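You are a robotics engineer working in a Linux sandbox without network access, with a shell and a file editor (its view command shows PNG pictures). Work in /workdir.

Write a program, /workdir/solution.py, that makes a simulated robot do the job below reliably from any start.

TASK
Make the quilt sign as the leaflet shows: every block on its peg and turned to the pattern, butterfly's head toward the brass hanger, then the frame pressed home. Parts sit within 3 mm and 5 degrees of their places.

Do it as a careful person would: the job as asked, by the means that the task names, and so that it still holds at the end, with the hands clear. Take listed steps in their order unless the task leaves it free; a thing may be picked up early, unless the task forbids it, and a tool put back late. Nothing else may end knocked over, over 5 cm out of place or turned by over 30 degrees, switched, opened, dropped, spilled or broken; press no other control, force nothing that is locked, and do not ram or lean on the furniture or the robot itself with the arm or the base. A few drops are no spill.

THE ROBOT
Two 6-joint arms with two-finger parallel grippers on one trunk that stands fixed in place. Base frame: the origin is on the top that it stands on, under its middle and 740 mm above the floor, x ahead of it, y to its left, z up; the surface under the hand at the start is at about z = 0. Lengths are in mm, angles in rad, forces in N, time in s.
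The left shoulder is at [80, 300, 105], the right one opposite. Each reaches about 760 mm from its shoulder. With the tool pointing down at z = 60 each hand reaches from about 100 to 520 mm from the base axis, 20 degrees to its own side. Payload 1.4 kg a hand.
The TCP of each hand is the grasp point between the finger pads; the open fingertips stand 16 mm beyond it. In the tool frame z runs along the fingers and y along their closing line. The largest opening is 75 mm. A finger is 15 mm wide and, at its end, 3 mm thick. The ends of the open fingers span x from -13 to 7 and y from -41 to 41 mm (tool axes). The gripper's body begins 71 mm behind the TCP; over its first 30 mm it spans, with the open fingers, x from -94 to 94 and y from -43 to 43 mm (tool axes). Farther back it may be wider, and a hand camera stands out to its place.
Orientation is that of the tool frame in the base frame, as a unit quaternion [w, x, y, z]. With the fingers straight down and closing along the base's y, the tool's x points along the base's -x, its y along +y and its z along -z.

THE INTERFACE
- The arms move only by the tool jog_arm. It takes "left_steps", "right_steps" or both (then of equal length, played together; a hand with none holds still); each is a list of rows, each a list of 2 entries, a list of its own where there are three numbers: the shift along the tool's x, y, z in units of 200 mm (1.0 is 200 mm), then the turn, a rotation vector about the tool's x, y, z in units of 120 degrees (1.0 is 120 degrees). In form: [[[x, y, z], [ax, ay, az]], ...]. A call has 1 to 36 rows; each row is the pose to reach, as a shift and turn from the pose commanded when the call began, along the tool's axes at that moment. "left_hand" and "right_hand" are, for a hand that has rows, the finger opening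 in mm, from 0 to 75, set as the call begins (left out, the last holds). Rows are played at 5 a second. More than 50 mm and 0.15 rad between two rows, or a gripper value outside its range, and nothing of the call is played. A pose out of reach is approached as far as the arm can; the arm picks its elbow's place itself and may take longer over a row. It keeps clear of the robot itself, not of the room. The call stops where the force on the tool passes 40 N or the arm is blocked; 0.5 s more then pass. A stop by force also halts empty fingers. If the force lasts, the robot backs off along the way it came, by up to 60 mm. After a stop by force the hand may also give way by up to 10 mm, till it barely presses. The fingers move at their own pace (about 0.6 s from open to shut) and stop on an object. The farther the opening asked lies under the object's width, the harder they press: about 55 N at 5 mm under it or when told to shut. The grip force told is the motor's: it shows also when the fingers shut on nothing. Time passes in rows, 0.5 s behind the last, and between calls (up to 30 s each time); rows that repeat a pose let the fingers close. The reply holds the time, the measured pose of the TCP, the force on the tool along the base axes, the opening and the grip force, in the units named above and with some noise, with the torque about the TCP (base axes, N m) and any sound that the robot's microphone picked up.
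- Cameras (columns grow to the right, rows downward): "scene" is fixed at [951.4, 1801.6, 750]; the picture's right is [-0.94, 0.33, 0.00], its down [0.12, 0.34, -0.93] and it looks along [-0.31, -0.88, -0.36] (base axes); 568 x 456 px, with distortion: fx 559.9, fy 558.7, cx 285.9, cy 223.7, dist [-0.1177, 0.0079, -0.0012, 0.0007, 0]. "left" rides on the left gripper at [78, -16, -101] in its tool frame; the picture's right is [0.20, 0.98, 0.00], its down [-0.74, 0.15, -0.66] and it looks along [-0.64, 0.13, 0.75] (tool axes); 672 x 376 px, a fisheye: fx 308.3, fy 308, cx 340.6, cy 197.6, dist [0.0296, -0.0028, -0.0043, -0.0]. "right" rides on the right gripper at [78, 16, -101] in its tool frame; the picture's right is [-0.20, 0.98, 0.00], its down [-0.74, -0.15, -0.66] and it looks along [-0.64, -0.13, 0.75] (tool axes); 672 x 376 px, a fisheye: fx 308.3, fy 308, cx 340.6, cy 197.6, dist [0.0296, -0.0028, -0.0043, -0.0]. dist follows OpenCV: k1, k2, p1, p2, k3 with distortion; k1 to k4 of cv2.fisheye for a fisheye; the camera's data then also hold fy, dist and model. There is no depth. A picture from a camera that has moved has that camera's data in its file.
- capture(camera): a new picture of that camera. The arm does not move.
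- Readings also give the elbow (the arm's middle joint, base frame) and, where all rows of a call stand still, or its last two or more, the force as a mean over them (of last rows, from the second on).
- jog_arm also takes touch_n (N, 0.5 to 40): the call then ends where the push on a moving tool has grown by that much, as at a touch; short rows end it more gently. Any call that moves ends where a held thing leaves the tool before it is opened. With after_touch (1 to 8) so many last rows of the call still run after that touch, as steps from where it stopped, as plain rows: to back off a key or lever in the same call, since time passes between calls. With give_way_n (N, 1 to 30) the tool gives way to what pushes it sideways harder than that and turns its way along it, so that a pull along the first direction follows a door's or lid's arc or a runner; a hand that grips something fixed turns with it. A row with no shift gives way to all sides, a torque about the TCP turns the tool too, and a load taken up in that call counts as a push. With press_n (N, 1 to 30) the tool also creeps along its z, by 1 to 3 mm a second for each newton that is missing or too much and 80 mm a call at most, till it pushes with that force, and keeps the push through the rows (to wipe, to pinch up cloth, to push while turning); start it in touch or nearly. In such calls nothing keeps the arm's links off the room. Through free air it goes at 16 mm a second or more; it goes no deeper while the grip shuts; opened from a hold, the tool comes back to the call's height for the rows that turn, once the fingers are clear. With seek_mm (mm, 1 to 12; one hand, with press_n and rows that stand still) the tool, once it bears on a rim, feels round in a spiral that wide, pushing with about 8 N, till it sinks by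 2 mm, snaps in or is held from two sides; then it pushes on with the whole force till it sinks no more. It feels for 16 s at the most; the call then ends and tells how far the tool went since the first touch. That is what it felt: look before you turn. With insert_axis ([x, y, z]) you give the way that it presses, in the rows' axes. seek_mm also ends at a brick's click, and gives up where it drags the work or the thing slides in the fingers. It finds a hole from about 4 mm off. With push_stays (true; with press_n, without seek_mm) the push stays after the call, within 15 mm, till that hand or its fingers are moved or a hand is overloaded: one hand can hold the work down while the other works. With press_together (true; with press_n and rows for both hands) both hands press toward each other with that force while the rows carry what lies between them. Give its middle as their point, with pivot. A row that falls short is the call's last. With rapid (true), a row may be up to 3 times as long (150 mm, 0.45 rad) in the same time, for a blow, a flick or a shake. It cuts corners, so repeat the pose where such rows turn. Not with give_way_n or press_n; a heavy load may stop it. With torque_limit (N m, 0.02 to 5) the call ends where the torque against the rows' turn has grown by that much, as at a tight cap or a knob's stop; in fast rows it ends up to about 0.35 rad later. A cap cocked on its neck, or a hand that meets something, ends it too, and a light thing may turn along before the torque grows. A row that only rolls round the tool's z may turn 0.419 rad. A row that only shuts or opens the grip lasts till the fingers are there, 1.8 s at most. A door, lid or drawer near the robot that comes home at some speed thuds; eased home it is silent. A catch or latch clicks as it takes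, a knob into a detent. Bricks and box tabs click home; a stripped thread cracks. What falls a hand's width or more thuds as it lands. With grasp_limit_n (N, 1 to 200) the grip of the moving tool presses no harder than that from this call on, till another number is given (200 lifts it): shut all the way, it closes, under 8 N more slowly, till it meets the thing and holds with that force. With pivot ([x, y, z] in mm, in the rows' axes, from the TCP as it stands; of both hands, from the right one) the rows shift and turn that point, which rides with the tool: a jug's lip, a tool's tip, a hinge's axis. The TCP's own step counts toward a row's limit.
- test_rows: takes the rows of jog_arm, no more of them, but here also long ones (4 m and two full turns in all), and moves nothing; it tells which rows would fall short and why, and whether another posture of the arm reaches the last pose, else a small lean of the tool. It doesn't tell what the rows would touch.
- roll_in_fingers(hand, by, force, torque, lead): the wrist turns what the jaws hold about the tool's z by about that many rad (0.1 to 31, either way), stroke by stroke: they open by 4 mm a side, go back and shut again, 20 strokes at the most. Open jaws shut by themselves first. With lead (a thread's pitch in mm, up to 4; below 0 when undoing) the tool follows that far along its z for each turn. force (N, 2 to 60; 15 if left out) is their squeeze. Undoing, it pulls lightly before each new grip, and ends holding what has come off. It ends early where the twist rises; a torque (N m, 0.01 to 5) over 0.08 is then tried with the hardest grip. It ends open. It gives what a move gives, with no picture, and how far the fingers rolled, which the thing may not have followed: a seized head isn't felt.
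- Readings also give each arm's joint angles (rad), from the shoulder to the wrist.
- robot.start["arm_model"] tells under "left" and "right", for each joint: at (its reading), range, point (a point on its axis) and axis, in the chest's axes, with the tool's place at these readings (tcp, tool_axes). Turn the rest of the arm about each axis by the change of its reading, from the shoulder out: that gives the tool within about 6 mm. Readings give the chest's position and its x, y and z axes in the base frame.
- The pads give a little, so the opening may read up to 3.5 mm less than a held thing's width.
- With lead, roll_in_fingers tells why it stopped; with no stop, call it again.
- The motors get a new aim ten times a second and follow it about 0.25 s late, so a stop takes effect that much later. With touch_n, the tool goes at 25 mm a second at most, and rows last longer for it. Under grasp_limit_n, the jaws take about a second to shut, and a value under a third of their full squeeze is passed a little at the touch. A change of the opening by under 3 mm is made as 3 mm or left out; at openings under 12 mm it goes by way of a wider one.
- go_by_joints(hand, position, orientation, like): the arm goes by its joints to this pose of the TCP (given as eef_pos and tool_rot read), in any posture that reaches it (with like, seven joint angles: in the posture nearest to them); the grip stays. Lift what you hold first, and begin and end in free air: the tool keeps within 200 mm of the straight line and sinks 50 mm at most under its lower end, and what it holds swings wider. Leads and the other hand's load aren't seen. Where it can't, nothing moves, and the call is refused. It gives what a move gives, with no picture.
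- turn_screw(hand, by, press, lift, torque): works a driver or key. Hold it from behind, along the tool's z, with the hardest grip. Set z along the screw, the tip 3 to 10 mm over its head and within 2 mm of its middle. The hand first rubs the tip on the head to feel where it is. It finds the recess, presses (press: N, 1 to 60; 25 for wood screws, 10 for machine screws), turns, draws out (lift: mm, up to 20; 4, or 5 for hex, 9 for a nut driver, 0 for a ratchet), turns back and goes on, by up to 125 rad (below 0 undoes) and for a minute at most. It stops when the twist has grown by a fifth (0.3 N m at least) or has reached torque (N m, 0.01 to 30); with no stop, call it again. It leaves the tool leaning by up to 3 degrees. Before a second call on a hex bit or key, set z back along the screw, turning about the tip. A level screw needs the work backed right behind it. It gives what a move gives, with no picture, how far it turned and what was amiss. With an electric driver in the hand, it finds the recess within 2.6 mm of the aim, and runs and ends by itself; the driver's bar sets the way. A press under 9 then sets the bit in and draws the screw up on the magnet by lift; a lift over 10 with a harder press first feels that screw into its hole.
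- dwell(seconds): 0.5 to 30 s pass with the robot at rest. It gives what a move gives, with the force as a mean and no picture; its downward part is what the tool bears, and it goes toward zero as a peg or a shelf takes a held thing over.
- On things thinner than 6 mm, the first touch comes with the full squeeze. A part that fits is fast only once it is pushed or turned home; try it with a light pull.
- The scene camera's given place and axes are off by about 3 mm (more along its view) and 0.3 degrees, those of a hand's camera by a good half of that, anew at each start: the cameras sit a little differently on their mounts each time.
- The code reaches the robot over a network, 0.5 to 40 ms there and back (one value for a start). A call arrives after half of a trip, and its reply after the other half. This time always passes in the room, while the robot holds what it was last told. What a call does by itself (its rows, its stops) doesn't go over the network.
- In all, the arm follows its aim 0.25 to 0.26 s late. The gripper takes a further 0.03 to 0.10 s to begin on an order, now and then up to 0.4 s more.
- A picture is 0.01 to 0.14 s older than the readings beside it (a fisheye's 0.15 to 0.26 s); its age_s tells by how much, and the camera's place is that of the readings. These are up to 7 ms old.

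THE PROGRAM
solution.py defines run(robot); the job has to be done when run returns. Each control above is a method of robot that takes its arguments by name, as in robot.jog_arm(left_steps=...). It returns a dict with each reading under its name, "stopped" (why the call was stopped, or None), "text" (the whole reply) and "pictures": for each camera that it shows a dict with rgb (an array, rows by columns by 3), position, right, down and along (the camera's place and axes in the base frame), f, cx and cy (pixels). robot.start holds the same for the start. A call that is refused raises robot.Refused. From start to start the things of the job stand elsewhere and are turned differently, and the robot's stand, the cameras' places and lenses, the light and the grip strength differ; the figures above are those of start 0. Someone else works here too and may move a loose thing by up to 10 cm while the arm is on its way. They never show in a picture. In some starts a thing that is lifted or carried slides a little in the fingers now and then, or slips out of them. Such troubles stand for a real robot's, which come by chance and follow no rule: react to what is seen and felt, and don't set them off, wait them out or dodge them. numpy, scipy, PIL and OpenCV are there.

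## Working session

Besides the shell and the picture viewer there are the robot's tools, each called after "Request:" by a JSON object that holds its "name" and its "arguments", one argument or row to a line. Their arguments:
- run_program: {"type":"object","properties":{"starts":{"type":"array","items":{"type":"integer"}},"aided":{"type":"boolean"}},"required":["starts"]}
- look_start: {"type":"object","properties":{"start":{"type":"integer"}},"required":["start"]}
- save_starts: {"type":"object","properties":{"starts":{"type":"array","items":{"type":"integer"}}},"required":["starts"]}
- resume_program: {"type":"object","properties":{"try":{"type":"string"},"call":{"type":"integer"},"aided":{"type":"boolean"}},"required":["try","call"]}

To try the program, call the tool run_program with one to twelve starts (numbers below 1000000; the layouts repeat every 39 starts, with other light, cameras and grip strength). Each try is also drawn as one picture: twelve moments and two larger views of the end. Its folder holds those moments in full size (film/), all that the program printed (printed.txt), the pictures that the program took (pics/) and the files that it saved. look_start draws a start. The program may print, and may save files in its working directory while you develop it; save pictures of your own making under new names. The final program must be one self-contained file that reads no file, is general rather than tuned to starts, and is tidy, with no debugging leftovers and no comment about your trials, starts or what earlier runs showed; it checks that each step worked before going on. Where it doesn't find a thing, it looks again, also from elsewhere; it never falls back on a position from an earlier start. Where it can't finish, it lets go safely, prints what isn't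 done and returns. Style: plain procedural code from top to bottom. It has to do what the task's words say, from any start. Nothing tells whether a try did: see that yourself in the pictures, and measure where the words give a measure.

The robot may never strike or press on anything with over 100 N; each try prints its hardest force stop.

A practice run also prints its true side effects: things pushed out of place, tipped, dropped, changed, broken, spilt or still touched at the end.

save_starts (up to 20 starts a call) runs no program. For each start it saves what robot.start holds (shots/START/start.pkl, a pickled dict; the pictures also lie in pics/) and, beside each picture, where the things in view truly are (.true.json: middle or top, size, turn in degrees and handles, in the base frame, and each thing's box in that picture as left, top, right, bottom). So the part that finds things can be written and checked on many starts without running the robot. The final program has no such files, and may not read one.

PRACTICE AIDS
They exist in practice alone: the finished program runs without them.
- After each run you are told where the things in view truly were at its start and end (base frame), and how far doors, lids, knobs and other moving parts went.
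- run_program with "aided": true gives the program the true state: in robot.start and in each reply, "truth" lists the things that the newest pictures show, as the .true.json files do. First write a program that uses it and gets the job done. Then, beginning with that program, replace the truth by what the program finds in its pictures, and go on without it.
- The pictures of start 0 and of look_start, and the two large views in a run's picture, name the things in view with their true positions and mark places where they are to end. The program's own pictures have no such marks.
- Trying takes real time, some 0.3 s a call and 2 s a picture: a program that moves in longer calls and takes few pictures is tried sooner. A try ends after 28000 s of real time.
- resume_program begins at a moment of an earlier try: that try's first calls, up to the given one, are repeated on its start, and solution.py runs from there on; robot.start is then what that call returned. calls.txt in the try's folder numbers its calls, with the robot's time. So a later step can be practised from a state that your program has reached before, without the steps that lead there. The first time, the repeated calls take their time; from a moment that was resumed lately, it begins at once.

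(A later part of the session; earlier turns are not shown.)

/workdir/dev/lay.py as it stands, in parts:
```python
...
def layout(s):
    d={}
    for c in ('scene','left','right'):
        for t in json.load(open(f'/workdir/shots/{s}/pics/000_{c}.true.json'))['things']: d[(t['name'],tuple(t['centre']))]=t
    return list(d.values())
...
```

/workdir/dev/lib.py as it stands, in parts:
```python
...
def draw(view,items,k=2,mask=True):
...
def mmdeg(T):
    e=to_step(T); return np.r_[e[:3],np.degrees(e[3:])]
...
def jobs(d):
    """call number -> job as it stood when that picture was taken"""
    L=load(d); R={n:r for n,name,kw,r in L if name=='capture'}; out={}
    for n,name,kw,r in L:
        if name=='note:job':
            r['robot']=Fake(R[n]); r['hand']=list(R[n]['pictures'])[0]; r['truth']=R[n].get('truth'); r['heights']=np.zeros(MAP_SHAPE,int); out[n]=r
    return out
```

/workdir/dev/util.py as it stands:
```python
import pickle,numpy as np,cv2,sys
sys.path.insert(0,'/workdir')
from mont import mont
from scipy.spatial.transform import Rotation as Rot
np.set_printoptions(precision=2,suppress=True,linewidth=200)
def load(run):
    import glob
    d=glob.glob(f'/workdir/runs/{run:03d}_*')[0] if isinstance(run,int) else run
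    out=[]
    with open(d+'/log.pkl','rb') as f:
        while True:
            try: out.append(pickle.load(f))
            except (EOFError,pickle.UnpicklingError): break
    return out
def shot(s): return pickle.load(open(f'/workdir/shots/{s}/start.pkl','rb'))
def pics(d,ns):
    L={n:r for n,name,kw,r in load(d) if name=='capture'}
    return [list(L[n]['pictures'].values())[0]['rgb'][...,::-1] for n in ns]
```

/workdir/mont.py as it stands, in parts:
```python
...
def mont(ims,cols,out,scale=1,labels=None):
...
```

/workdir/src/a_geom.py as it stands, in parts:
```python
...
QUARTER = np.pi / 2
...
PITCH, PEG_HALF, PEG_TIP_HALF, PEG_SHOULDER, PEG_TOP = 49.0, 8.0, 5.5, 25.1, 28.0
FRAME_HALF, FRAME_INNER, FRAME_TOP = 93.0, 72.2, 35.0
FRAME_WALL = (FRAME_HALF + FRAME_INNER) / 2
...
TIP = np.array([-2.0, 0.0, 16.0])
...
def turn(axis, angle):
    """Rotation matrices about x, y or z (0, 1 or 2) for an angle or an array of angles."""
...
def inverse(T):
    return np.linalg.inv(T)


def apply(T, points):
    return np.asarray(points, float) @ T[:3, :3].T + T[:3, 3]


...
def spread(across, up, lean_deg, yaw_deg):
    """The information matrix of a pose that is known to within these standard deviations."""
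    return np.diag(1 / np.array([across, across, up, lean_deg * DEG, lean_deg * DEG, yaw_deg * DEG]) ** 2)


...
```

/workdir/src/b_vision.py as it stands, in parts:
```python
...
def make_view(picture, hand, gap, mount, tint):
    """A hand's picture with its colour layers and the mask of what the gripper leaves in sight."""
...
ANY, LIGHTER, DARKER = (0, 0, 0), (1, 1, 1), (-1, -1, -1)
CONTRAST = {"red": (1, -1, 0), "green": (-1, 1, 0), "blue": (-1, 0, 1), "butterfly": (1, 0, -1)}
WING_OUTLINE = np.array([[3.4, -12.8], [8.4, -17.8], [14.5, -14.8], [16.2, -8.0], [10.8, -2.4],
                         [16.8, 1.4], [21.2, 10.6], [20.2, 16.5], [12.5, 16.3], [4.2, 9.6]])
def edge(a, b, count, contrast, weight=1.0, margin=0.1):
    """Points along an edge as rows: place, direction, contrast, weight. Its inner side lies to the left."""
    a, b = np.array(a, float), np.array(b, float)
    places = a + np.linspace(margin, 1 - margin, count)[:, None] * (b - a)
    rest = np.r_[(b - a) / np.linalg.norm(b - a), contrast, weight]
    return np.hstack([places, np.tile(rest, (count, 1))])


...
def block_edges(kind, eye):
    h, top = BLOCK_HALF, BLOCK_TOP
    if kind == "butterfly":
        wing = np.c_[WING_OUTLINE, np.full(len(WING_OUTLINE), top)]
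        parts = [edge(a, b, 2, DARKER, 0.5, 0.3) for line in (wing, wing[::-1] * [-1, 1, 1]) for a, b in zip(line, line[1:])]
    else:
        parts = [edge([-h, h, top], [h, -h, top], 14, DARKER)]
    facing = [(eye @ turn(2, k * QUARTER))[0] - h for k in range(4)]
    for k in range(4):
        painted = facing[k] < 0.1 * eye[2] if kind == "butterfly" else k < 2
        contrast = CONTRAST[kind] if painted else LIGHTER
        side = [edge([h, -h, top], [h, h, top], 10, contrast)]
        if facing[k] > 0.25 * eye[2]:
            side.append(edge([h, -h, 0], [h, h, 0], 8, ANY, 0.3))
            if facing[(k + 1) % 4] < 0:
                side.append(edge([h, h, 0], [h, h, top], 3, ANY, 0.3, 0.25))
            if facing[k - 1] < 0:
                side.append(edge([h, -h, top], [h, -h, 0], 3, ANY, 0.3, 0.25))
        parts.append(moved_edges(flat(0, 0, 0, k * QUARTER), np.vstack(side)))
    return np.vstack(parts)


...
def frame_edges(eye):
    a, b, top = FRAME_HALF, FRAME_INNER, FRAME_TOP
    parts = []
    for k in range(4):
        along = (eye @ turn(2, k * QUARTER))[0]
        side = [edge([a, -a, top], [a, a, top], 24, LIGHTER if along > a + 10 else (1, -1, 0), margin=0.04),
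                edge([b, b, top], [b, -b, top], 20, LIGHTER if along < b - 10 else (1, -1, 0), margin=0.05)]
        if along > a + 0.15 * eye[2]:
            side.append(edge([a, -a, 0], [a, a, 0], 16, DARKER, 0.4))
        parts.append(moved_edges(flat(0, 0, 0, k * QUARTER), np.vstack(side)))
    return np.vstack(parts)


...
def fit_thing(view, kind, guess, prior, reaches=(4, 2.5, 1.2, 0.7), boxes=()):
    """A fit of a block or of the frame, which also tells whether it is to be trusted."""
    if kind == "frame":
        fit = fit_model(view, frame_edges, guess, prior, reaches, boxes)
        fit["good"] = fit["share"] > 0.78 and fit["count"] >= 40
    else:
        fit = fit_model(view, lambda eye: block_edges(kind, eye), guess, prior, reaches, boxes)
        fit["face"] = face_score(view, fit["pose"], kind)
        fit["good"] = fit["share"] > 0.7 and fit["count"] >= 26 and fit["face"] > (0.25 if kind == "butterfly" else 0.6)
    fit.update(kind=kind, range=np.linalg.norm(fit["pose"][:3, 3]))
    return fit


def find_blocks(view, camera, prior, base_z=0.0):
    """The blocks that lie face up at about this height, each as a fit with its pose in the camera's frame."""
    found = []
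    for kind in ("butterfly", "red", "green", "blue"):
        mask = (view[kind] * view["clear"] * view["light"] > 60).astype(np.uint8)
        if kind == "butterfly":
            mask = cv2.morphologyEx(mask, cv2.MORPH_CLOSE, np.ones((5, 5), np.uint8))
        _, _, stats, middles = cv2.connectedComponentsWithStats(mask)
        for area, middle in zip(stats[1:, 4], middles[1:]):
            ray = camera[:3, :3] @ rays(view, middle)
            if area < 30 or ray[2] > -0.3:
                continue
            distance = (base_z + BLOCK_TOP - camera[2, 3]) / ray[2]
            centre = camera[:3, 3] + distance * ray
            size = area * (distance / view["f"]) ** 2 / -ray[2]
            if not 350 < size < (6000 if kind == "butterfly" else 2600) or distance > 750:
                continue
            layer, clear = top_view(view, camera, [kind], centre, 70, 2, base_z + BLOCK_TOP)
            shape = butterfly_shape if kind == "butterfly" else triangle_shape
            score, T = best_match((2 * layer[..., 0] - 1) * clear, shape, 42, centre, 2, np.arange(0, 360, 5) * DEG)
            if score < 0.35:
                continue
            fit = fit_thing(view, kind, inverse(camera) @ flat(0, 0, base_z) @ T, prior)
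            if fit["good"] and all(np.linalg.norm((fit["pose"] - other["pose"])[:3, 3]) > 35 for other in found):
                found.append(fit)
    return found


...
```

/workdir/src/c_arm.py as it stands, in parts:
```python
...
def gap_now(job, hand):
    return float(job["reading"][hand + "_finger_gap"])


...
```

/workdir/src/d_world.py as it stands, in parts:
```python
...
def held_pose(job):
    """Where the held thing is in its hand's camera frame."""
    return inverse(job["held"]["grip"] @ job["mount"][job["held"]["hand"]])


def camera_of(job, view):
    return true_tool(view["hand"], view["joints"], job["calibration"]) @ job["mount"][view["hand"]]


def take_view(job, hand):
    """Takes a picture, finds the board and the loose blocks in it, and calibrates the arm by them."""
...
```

View /workdir/runs/009_start0/film.png

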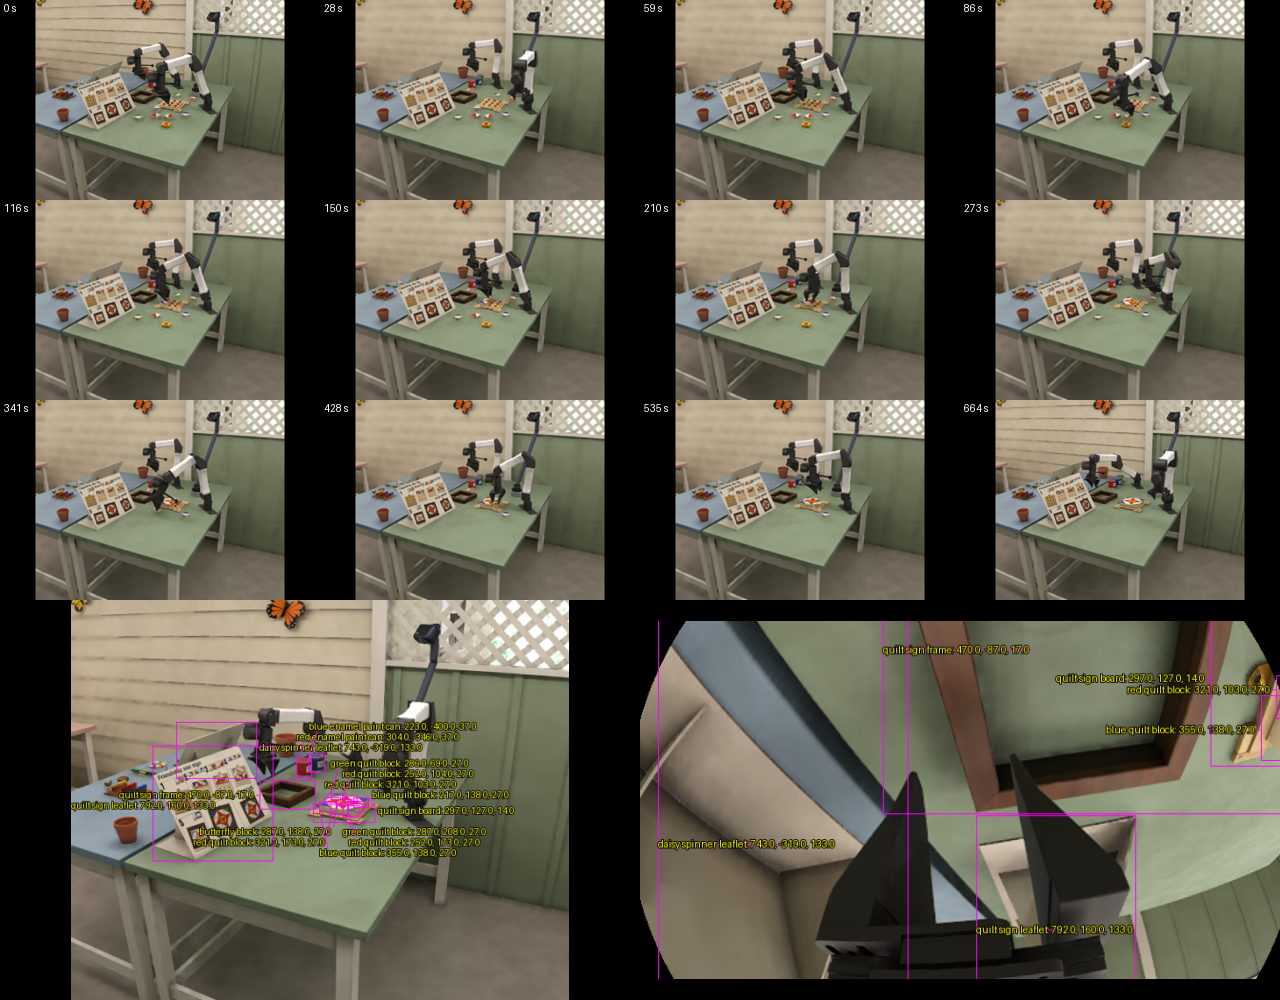

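```bash
cd /workdir && sed -n '104,126p;248,264p;280,301p' runs/009_start0/notes.txt | cut -c1-160; cd dev; cat > t_fr.py <<'E'
from lib import *
d='/workdir/runs/'+sys.argv[1]; J=jobs(d); ims=[]
for n in map(int,sys.argv[2:]):
    job=J[n]; h=job['hand']; v=take_view(job,h); cam=camera_of(job,v)
    if job['held']: guess=held_pose(job); prior=spread(3,3,4,4)
    else: guess=inverse(cam)@[t for t in job['loose'] if t['kind']=='frame'][0]['pose']; prior=spread(8,1,0.5,4)
    f=fit_thing(v,'frame',guess,prior,(8,5,2.5,1.2,0.7))
    print(n,round(f['share'],2),f['count'],mmdeg(inverse(guess)@f['pose']))
    ims.append(draw(v,[(f['pose'],frame_edges)],2))
mont(ims,2,'/workdir/v/a.png',0.75,sys.argv[2:])
E
python3 t_fr.py 009_start0 272 275 285 293 299 303
```

```text
71  grip 0.92 48 0.6632771 True [-0. 0.4 -0.4 0.1 -0.3 -0.1]
71  board left 0.92 140 True [-1.1 -0.5 0.3 -0.4 0.1 0.2]
71  above (1, 1) [1.2 0.9 25. ] [0.5 -0.4 -0.2]
72 move l t 145.3 tip [286.8 68.4 52.8] err [-0.2 1.3 -0.5] 0.4 F [1.8, -2.3, 0.3] gap 46.9 
73 move l t 149.6 tip [286.7 68.9 48.4] err [-1.1 1. 13.1] 0.7 F [0.7, -0.3, 5.6] gap 46.9 
74  grip 0.92 49 0.7026367 True [-0.4 0.2 0. 0.6 1. 0.4]
74  board left 0.92 140 True [0.4 0.8 -0.2 -0. -0.1 0.1]
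74  lowered (1, 1) 6.428971861086141 [-1.3 -2.1 19.2] [1. 1.6 0.6]
75 move l t 153.9 tip [286.9 69.5 48.3] err [-0.6 1.6 18. ] 1.2 F [0.2, -0.4, 9.2] gap 46.9 
76  grip 0.88 47 0.6990697 True [0.2 -0.1 0. -0.4 -0.6 -0.2]
76  board left 0.89 137 True [-0. 0.4 -0.3 -0.1 -0.1 0.1]
76  lowered (1, 1) 6.428971861086141 [-1.2 -2.1 19.3] [0.5 0.4 -0.2]
77 move l t 158.4 tip [286.6 66.3 54.5] err [-0.3 -0.7 -1.7] 0.3 F [0.6, -0.9, 0.2] gap 46.9 
78  grip 0.85 45 0.72845393 True [-0. 0.1 -0.1 0.1 0.2 0.1]
78  board left 0.96 147 True [-0.1 -0.4 0.4 -0.1 0.2 -0.1]
78  above (1, 1) [-0.1 0.7 25. ] [-0.2 -0.1 0.2]
79 move l t 162.7 tip [285.9 65.4 54.9] err [-0. -1.2 1.4] 0.3 F [-0.1, -0.4, -0.4] gap 46.9 
80 move l t 166.2 tip [285. 66.2 54.1] err [-0.9 -0.5 0.6] 0.1 F [-1.6, 2.0, -1.0] gap 46.9 
81 move l t 170.5 tip [287.1 67.3 37.1] err [0.4 -0.2 1.7] 0.4 F [0.3, -0.5, 0.1] gap 46.9 
82  grip 0.9 46 0.67954874 True [-0.3 0.1 -0.1 0.2 0.6 0.2]
82  board left 0.91 142 True [0.1 0.5 0.2 0.1 0. -0.1]
82  lowered (1, 1) 6.320842387235019 [-0.3 -0.1 7.4] [0.4 0.7 0.2]
83 fingers l t 172.6 tip [287. 67.5 37.1] err [0. 0. 0.] 0.0 F [0.5, -0.5, 0.2] gap 57.0 
165 PLAN (-1, -1) green left True 0.9 [453.1 247.7] [285.8 205.9] 0.0
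165  way cost 2.1
166 travel l t 357.1 tip [455.1 244.1 74.2] err [1.9 -3.7 3.2] 1.3 F [-2.4, -0.8, -1.3] gap 72.4 
167  board left 1.0 23 False [-1.9 1.1 -0.2 0.1 -0.1 0.2]
168 move l t 361.8 tip [451.1 252.2 33.5] err [-0.7 0.6 -0.5] 0.2 F [-0.9, 0.0, 0.0] gap 72.4 
169 move l t 365.5 tip [451.6 251.3 11.3] err [-0.2 -0.3 -1.7] 0.4 F [0.2, 0.3, 0.1] gap 72.4 
170  board left 0.97 13 False [0.4 0.6 -0.1 -0. 0. -0.1]
170  pregrasp [1.6 1.7 0. ] [450.1 249.6 -1.4]
171 fingers l t 367.3 tip [452.1 251.3 12.1] err [0. 0. 0.] 0.0 F [-2.3, 1.2, 0.2] gap 47.1 
172 rise l t 368.8 tip [452.2 252.2 32.6] err [0.2 0.8 -7.5] 0.7 F [0.4, -0.9, -2.1] gap 47.1 
173  grip 0.69 37 1.0 False [-0.3 2.4 -0.7 1.3 1. -1.1]
173  board left 0.99 20 False [-0.5 0.4 0.7 -0. 0. 0. ]
174 move l t 370.8 tip [449. 250.3 11.6] err [-1.1 0.7 0. ] 0.4 F [2.0, 0.6, 2.0] gap 47.1 
175 fingers l t 372.3 tip [448.6 250.3 12. ] err [0. 0. 0.] 0.0 F [2.6, -0.4, 0.2] gap 71.9 
176 rise l t 374.6 tip [447.5 251.1 63.5] err [-1.1 0.8 -8.5] 1.0 F [0.2, 0.4, -1.2] gap 71.9 
177  board left 0.99 20 False [-0.4 0.6 0.8 0. 0. 0. ]
177 PLAN (-1, -1) green left True 1.0 [448. 249.2] [285.9 206. ] 0.0
189  grip 0.83 45 1.0 True [0.2 -0.2 0.2 -0.6 -0.3 0.3]
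189  board left 0.9 163 True [-1.8 -0.8 -0.2 0.1 0.3 0.4]
189  above (-1, -1) [-0.2 -1.7 27.1] [-0.4 0.1 -0. ]
190 move l t 406.5 tip [283.7 206.3 53.5] err [0.1 -0. -0.1] 0.1 F [1.8, 0.1, -0.2] gap 46.9 
191 move l t 410.8 tip [282.2 207.6 39.8] err [-2.3 2.1 4.2] 0.4 F [-1.2, -0.6, 2.7] gap 46.9 
192  grip 0.88 47 1.0 True [0.1 0.1 0.1 0.3 -0.1 -0.1]
192  board left 0.9 151 True [0.1 -0.8 -0.1 0.2 0. 0.1]
192  lowered (-1, -1) 6.257774474788008 [0.8 2.9 10.4] [0.5 -0.5 0.1]
193 move l t 415.0 tip [283.3 207.3 40. ] err [-1.3 1.8 9.4] 0.6 F [-2.3, -0.9, 5.5] gap 46.9 
194  grip 0.88 47 1.0 True [0.1 0. 0.2 0. -0.1 -0. ]
194  board left 0.9 152 True [-0.2 0.2 0.2 0.2 -0. 0.1]
194  lowered (-1, -1) 6.257774474788008 [1.1 2.8 10.5] [-0.2 -0.8 0. ]
195 move l t 419.5 tip [282.2 206.2 55.8] err [-1.3 0. -0.5] 0.2 F [0.4, 0.4, -0.5] gap 46.9 
196  grip 0.79 43 1.0 True [-0.1 -0.3 -0.2 -0.9 -0. 0.5]
196  board left 0.9 162 True [0.1 -0.1 0.2 0.1 0.2 -0.2]
196  above (-1, -1) [-0.4 1.2 25.8] [-1. 0.3 0.8]
197 move l t 423.7 tip [283.8 205.8 54.5] err [0.3 0.1 0.6] 0.1 F [0.3, -0.4, 0.2] gap 46.9 
198 move l t 428.0 tip [285.1 204.1 37.3] err [0.7 -0.7 1.4] 0.3 F [0.6, -1.1, 1.1] gap 46.9 
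199  grip 0.88 47 1.0 True [0. 0.6 0.2 1.4 0.1 -0.7]
199  board left 0.87 156 True [0.4 -0.2 0.3 -0.1 0.1 -0.2]
199  lowered (-1, -1) 6.362834587070844 [0.3 -0.3 7.4] [1. 0. -0.7]
200 fingers l t 429.8 tip [285.3 204.5 37.3] err [0. 0. 0.] 0.0 F [1.8, 0.2, 1.7] gap 57.0 
272 0.9 128 [ 1.43  0.49 -1.41 -0.26  0.32  0.81]
275 0.52 66 [-2.5  -0.27  0.59 -1.49  0.94 -0.23]
285 0.79 72 [1.13 2.69 1.31 0.15 1.04 0.2 ]
293 0.69 56 [-0.29  1.33 -1.33 -0.16  1.6   0.05]
299 0.9 96 [ 0.35 -1.56  0.64 -0.36  0.09 -0.22]
303 0.72 75 [ 0.5   1.31  1.35 -1.    0.81  0.01]
```

View /workdir/v/a.png

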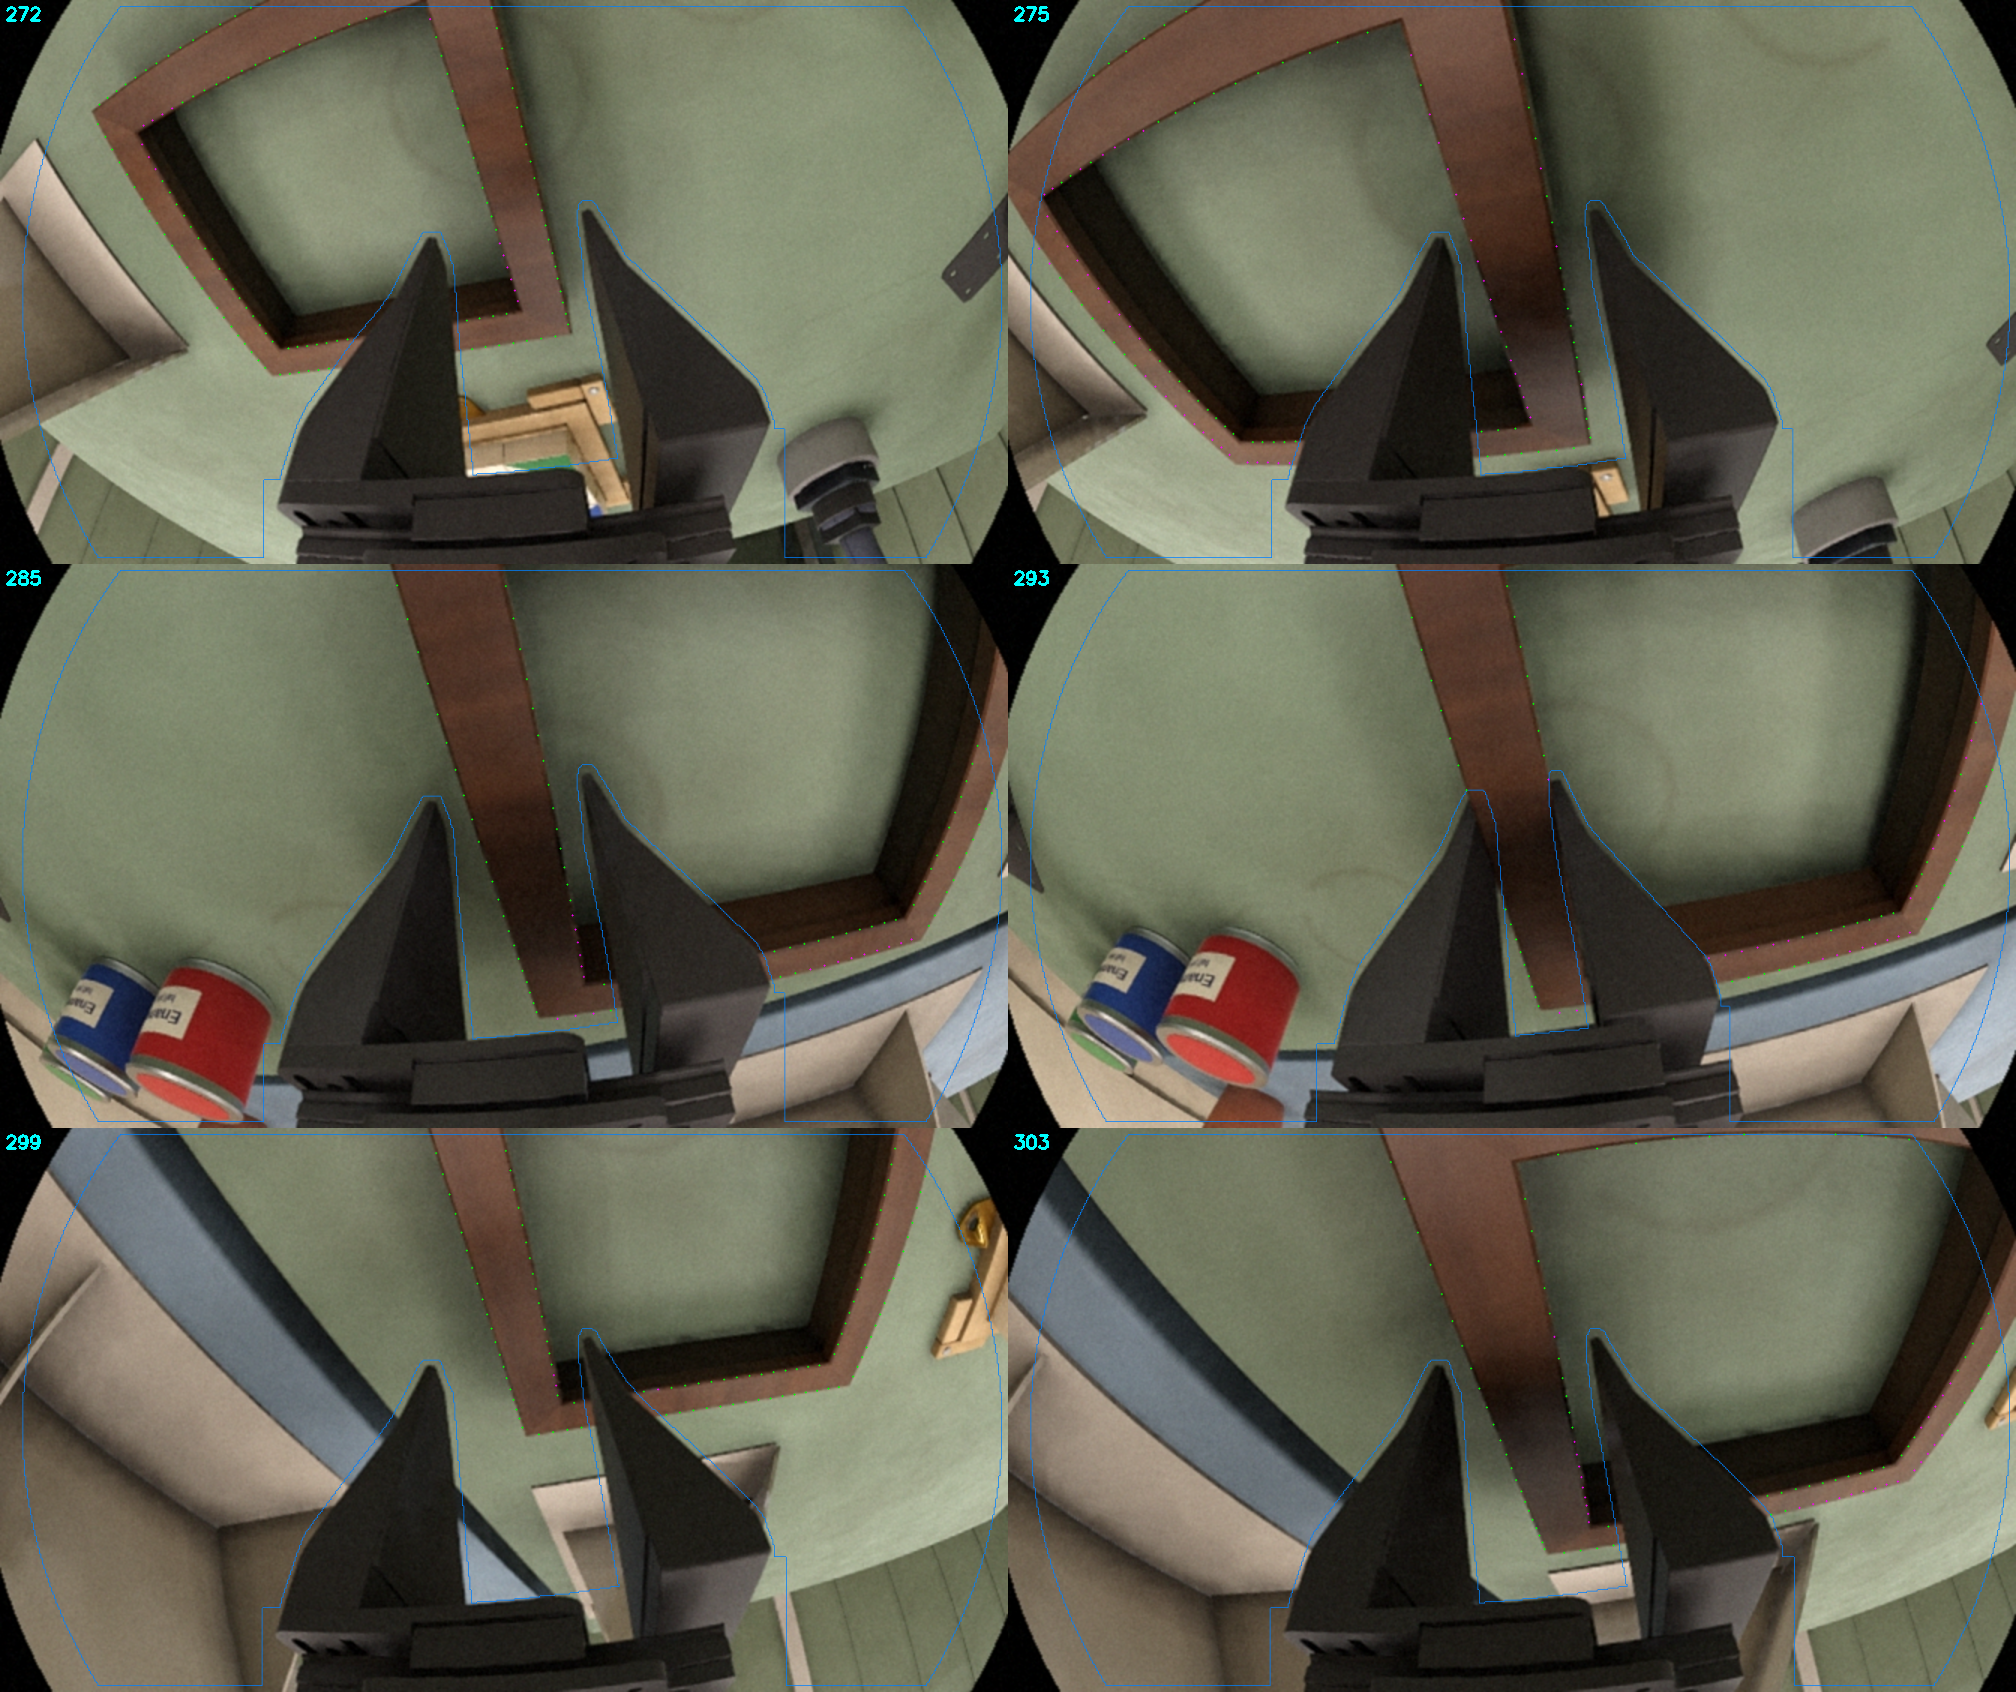

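```bash
cd /workdir/dev; cat > t_fr2.py <<'E'
from lib import *
import lib
d='/workdir/runs/009_start0'; J=jobs(d); V=[]
for n in (272,275,278,280,285,287,290,293,297,299,303,306):
    job=J[n]; h=job['hand']; v=take_view(job,h); cam=camera_of(job,v)
    if job['held']: guess=held_pose(job)
    else: guess=inverse(cam)@[t for t in job['loose'] if t['kind']=='frame'][0]['pose']
    V.append((n,v,guess,cam))
for a in (92.5,93,93.5):
  for b in (70,70.5,71,71.5,72.2):
    lib.FRAME_HALF,lib.FRAME_INNER=a,b
    fs=[fit_thing(v,'frame',g,spread(8,8,4,4),(8,5,2.5,1.2,0.7)) for n,v,g,c in V]
    print(a,b,np.array([f['share'] for f in fs]),round(np.mean([f['share'] for f in fs]),3),np.array([(c@f['pose'])[2,3] for f,(n,v,g,c) in zip(fs,V)]).round(1))
from lay import layout
print([ (t['name'],t['size']) for t in layout(0)])
E
python3 t_fr2.py
```

```text
Traceback (most recent call last):
  File "/workdir/dev/t_fr2.py", line 7, in <module>
    else: guess=inverse(cam)@[t for t in job['loose'] if t['kind']=='frame'][0]['pose']
                             ~~~~~~~~~~~~~~~~~~~~~~~~~~~~~~~~~~~~~~~~~~~~~~~^^^
IndexError: list index out of range
```

```bash
cd /workdir/dev; sed -i 's/,293,297,299/,293,299/' t_fr2.py; python3 t_fr2.py
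```

```text
92.5 70 [0.66 0.79 0.65 0.72 0.74 0.66 0.67 0.91 0.75 0.86 0.78] 0.745 [-0.1  0.7  1.8 -0.7 -0.8 -1.1 -1.  14.1  1.3 -0.3  1.6]
92.5 70.5 [0.76 0.86 0.75 0.84 0.92 0.87 0.84 1.   0.87 0.92 0.87] 0.865 [ 0.1  0.1  1.5 -0.2  0.1  0.1  0.3 13.7  1.3  0.4  1.6]
92.5 71 [0.83 0.85 0.85 0.93 0.89 0.89 0.85 0.98 0.82 0.91 0.92] 0.884 [-0.3  0.3  1.   0.2  0.6  0.4  0.8 13.8  1.2  0.6  1.6]
92.5 71.5 [0.92 0.67 0.87 0.88 0.87 0.82 0.84 0.74 0.96 0.76 0.92] 0.842 [-0.5  0.5  0.4  0.4  1.6  1.4  1.6 14.8  0.9  1.4  1.2]
92.5 72.2 [0.77 0.53 0.82 0.84 0.66 0.65 0.72 0.59 0.85 0.64 0.85] 0.721 [-0.9  2.1 -0.   0.   2.6  1.4  2.7 16.4  1.3  2.3  1.5]
93 70 [0.6  0.76 0.55 0.64 0.62 0.63 0.54 0.9  0.65 0.69 0.69] 0.662 [-1.   0.1  0.6 -1.8 -2.2 -2.6 -1.1 13.9  0.2 -1.3  1. ]
93 70.5 [0.69 0.8  0.71 0.76 0.8  0.73 0.72 0.91 0.8  0.86 0.82] 0.781 [-1.   0.1  1.  -1.5 -1.  -1.3 -1.2 13.4  0.6 -0.6  0.8]
93 71 [0.77 0.87 0.78 0.86 0.9  0.88 0.83 1.   0.87 0.93 0.89] 0.871 [-0.9 -0.4  0.6 -0.9 -0.3 -0.4 -0.1 13.1  0.6 -0.   0.9]
93 71.5 [0.86 0.81 0.86 0.94 0.91 0.9  0.86 0.96 0.84 0.92 0.92] 0.89 [-1.2 -0.  -0.  -0.5  0.7  0.3  0.5 13.3  0.2  0.3  0.8]
93 72.2 [0.9  0.51 0.87 0.91 0.78 0.78 0.81 0.69 0.97 0.72 0.9 ] 0.804 [-1.4  0.6 -0.4 -1.   1.5  1.3  1.4 15.   0.7  1.4  0.7]
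93.5 70 [0.52 0.53 0.46 0.62 0.56 0.6  0.49 0.55 0.61 0.61 0.62] 0.561 [-0.9 -1.5 -1.1 -2.7 -2.7 -3.8 -3.  13.1 -0.2 -2.4  0.6]
93.5 70.5 [0.46 0.78 0.59 0.7  0.65 0.63 0.63 0.9  0.66 0.76 0.71] 0.68 [-1.3 -0.4  0.1 -2.6 -2.4 -2.9 -2.6 13.2 -0.4 -1.5  0.3]
93.5 71 [0.63 0.77 0.73 0.79 0.78 0.81 0.83 0.93 0.84 0.9  0.83] 0.804 [-1.7 -0.5  0.  -2.2 -1.3 -1.4 -1.4 12.7 -0.2 -0.8  0. ]
93.5 71.5 [0.8  0.87 0.83 0.86 0.9  0.87 0.83 0.98 0.88 0.92 0.94] 0.881 [-1.8 -0.9 -0.4 -1.7 -0.7 -0.9 -0.6 12.6 -0.2 -0.4  0.1]
93.5 72.2 [0.93 0.69 0.87 0.92 0.87 0.82 0.85 0.88 0.93 0.83 0.91] 0.863 [-2.3 -0.4 -1.2 -1.2  0.4  0.2  0.5 12.9 -0.6  0.5 -0.4]
[('blue quilt block', [48.0, 48.0, 20.0]), ('red quilt block', [48.0, 48.0, 20.0]), ('green quilt block', [48.0, 48.0, 20.0]), ('red quilt block', [48.0, 48.0, 20.0]), ('butterfly block', [48.0, 48.0, 20.0]), ('red quilt block', [48.0, 48.0, 20.0]), ('green quilt block', [48.0, 48.0, 20.0]), ('red quilt block', [48.0, 48.0, 20.0]), ('blue quilt block', [48.0, 48.0, 20.0]), ('quilt sign frame', [186.0, 186.0, 35.0]), ('red enamel paint can', [74.0, 74.0, 74.0]), ('quilt sign board', [186.0, 218.0, 28.0]), ('blue enamel paint can', [74.0, 74.0, 74.0]), ('green enamel paint can', [74.0, 74.0, 74.0]), ('daisy spinner leaflet', [420.0, 193.0, 265.0]), ('quilt sign leaflet', [420.0, 193.0, 265.0])]
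```

```bash
cd /workdir/dev; grep " grip " ../runs/009_start0/notes.txt | awk '{printf "%s:%s/%s ",$1,$3,$4}'; cat > t_gr.py <<'E'
from lib import *
d='/workdir/runs/'+sys.argv[1]; J=jobs(d); ims=[]
for n in map(int,sys.argv[2:]):
    job=J[n]; h=job['hand']; guess=held_pose(job); v=take_view(job,h); k=job['held']['kind']
    f=fit_thing(v,k,guess,spread(3,3,4,4))
    print(n,round(f['share'],2),f['count'],f['face'],mmdeg(inverse(guess)@f['pose']),mmdeg(inverse(guess)@held_pose(job)))
    ims.append(draw(v,[(f['pose'],lambda e:block_edges(k,e))],4)[300:960,1000:1750])
mont(ims,3,'/workdir/v/a.png',0.8,sys.argv[2:])
E
python3 t_gr.py 009_start0 173 196 71
```

```text
29:0.97/48 32:0.85/42 37:0.91/42 50:0.82/43 54:0.76/41 57:0.9/46 68:0.96/49 71:0.92/48 74:0.92/49 76:0.88/47 78:0.85/45 82:0.9/46 93:0.95/49 96:0.99/50 99:0.99/50 114:0.96/69 118:0.88/64 121:0.8/53 134:0.95/50 137:0.88/44 140:0.95/50 158:0.77/33 160:0.97/44 173:0.69/37 186:0.88/47 189:0.83/45 192:0.88/47 194:0.88/47 196:0.79/43 199:0.88/47 213:0.88/46 215:0.76/41 230:0.96/49 233:0.92/49 237:0.98/52 260:0.74/39 263:0.87/45 266:0.79/44 293:0.69/56 173 0.69 37 1.0 [-0.32  2.42 -0.74  1.34  1.04 -1.12] [ 0.  0.  0.  0.  0. -0.]
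196 0.79 43 1.0 [-0.14 -0.35 -0.25 -0.87 -0.01  0.48] [-0.14 -0.35 -0.25 -0.87 -0.01  0.48]
71 0.92 48 0.6632771 [-0.03  0.4  -0.42  0.08 -0.29 -0.15] [-0.03  0.4  -0.42  0.08 -0.29 -0.15]
```

View /workdir/v/a.png

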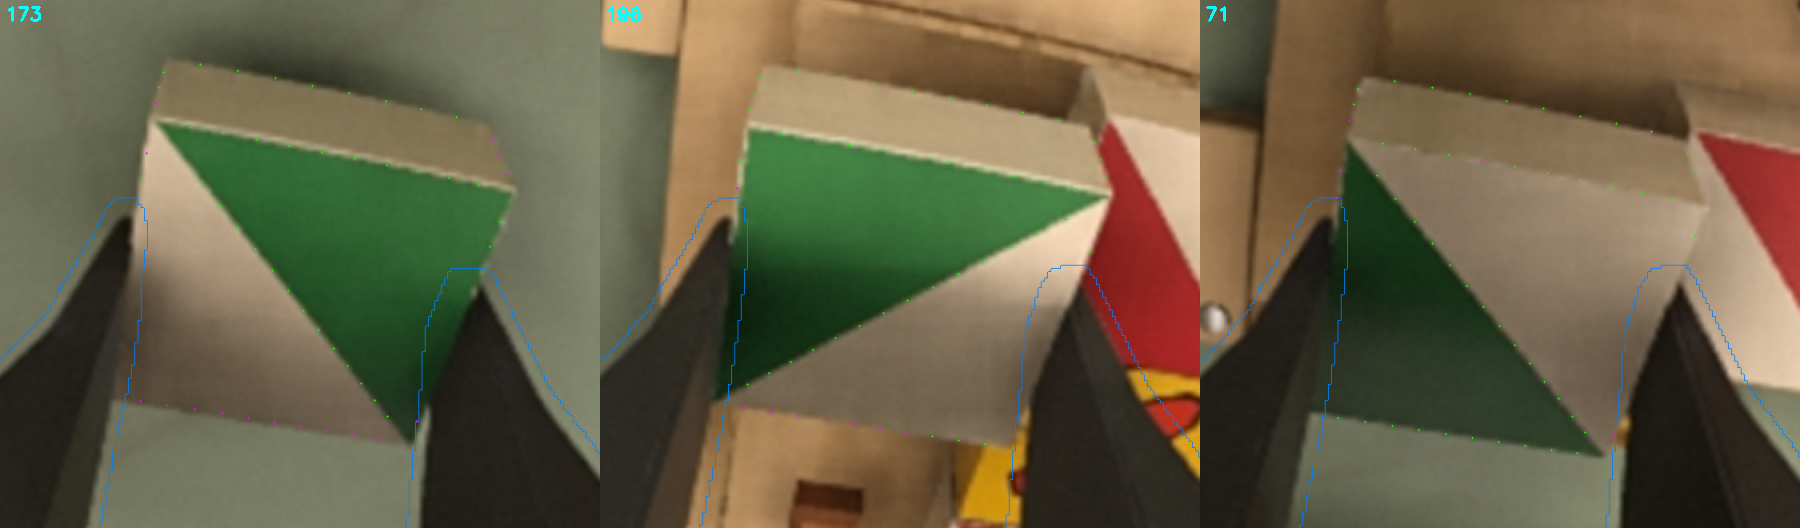

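```bash
cd /workdir && python3 - <<'E'
p='src/a_geom.py'; s=open(p).read()
s=s.replace("93.0, 72.2, 35.0","93.0, 71.1, 35.0")
open(p,'w').write(s)
p='src/b_vision.py'; s=open(p).read()
s=s.replace('''        painted = facing[k] < 0.1 * eye[2] if kind == "butterfly" else k < 2
        contrast = CONTRAST[kind] if painted else LIGHTER
        side = [edge([h, -h, top], [h, h, top], 10, contrast)]
''','''        turned_away = facing[k] < 0.1 * eye[2]
        if kind != "butterfly" and k < 2:
            side = [edge([h - PAINT_INSET, -h, top], [h - PAINT_INSET, h, top], 10, CONTRAST[kind])]
        elif kind == "butterfly" and turned_away:
            side = [edge([h, -h, top], [h, h, top], 10, CONTRAST[kind])]
        else:
            in_shadow = turned_away and np.linalg.norm(eye) < 185
            side = [edge([h, -h, top], [h, h, top], 10, ANY if in_shadow else LIGHTER)]
''')
s=s.replace('''WING_OUTLINE =''','''PAINT_INSET, BEVEL = 0.35, 0.6
WING_OUTLINE =''')
s=s.replace('''    a, b, top = FRAME_HALF, FRAME_INNER, FRAME_TOP
    parts = []
    for k in range(4):
        along = (eye @ turn(2, k * QUARTER))[0]
        side = [edge([a, -a, top], [a, a, top], 24, LIGHTER if along > a + 10 else (1, -1, 0), margin=0.04),
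                edge([b, b, top], [b, -b, top], 20, LIGHTER if along < b - 10 else (1, -1, 0), margin=0.05)]
        if along > a + 0.15 * eye[2]:
            side.append(edge([a, -a, 0], [a, a, 0], 16, DARKER, 0.4))
''','''    parts, top = [], FRAME_TOP
    for k in range(4):
        along = (eye @ turn(2, k * QUARTER))[0]
        a, outer = (FRAME_HALF - BEVEL, LIGHTER) if along > FRAME_HALF + 10 else (FRAME_HALF, CONTRAST["red"])
        b, inner = (FRAME_INNER + BEVEL, LIGHTER) if along < FRAME_INNER - 10 else (FRAME_INNER, CONTRAST["red"])
        side = [edge([a, -a, top], [a, a, top], 24, outer, margin=0.04), edge([b, b, top], [b, -b, top], 20, inner, margin=0.05)]
        if along > FRAME_HALF + 0.15 * eye[2]:
            side.append(edge([FRAME_HALF, -a, 0], [FRAME_HALF, a, 0], 16, DARKER, 0.4))
''')
s=s.replace('''fit["face"] > (0.25 if kind == "butterfly" else 0.6)''','''fit["face"] > (0.25 if kind == "butterfly" else 0.35)''')
s=s.replace('''            if fit["good"] and all(np.linalg.norm((fit["pose"] - other["pose"])[:3, 3]) > 35 for other in found):''','''            new = all(np.linalg.norm((fit["pose"] - other["pose"])[:3, 3]) > 35 for other in found)
            if fit["good"] and new and (kind == "butterfly" or fit["face"] > 0.6):''')
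open(p,'w').write(s)
E
cd dev; cat > t_all.py <<'E'
from lib import *
d='/workdir/runs/'+sys.argv[1]; J=jobs(d)
out=[]
for n,job in J.items():
    if job['held']:
        h=job['hand']; g=held_pose(job); pic=job['robot'].r['pictures'][h]
        v=make_view(pic,h,gap_now(job,h),job['mount'][h],job['tint'][h])
        f=fit_thing(v,job['held']['kind'],g,spread(3,3,4,4)); tip=apply(inverse(job['mount'][h]@f['pose']),TIP)
        out.append(f"{n}:{f['share']:.2f}/{f['count']} y{apply(job['mount'][h]@f['pose'],[0,0,15])[1]:.1f} z{tip[2]:.1f}")
print(' | '.join(out))
E
python3 t_all.py 009_start0; sed -i 's/^for a in .*/for a in (93,):/; s/for b in .*/for b in (71,71.1,71.3):/; /^print(\[ /d' t_fr2.py; python3 t_fr2.py
```

```text
29:1.00/51 y0.0 z10.7 | 32:0.91/46 y0.1 z10.6 | 37:0.97/47 y0.1 z10.9 | 50:0.94/48 y-0.1 z11.2 | 54:0.77/41 y-0.0 z10.7 | 57:0.94/48 y0.0 z11.2 | 68:0.95/50 y-0.2 z12.0 | 71:0.95/49 y-0.2 z12.1 | 74:0.99/51 y-0.1 z12.1 | 76:0.94/48 y-0.2 z12.1 | 78:0.87/45 y-0.2 z12.1 | 82:0.98/49 y-0.0 z12.2 | 93:1.00/51 y-0.2 z11.7 | 96:0.97/49 y-0.2 z11.9 | 99:0.97/49 y-0.2 z11.7 | 114:0.96/69 y-0.0 z12.4 | 118:0.88/64 y-0.0 z12.2 | 121:0.79/52 y-0.1 z11.8 | 134:1.00/53 y-0.0 z12.7 | 137:0.98/52 y-0.1 z12.6 | 140:0.98/52 y-0.0 z12.7 | 158:0.81/34 y0.8 z8.8 | 160:0.97/44 y0.2 z8.6 | 173:0.98/49 y-0.0 z12.4 | 186:0.93/49 y0.1 z12.7 | 189:1.00/52 y0.1 z12.7 | 192:1.00/52 y0.0 z12.4 | 194:1.00/52 y0.0 z12.4 | 196:0.98/51 y0.1 z12.7 | 199:1.00/52 y0.0 z12.4 | 213:0.91/45 y-0.2 z7.5 | 215:1.00/51 y-0.3 z7.6 | 230:0.93/47 y-0.2 z12.4 | 233:0.93/47 y-0.3 z12.7 | 237:0.95/49 y-0.2 z12.7 | 260:0.90/48 y0.2 z13.6 | 263:0.98/49 y0.4 z13.8 | 266:0.98/52 y0.1 z13.5 | 293:0.99/81 y82.1 z21.1
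93 71 [0.81 0.85 0.83 0.95 0.88 0.9  0.83 0.98 0.89 0.93 0.91] 0.887 [-0.8 -0.6  0.5 -1.1 -0.4 -0.6 -0.2 12.9  0.4 -0.2  0.6]
93 71.1 [0.91 0.85 0.84 0.95 0.89 0.89 0.87 0.99 0.91 0.91 0.93] 0.903 [-0.9 -0.6  0.5 -1.  -0.4 -0.5 -0.2 13.   0.4 -0.2  0.6]
93 71.3 [0.94 0.84 0.89 0.95 0.91 0.87 0.9  0.99 0.88 0.89 0.93] 0.909 [-1.1 -0.3  0.2 -0.7  0.1 -0.4  0.3 13.1  0.2 -0.1  0.7]
```

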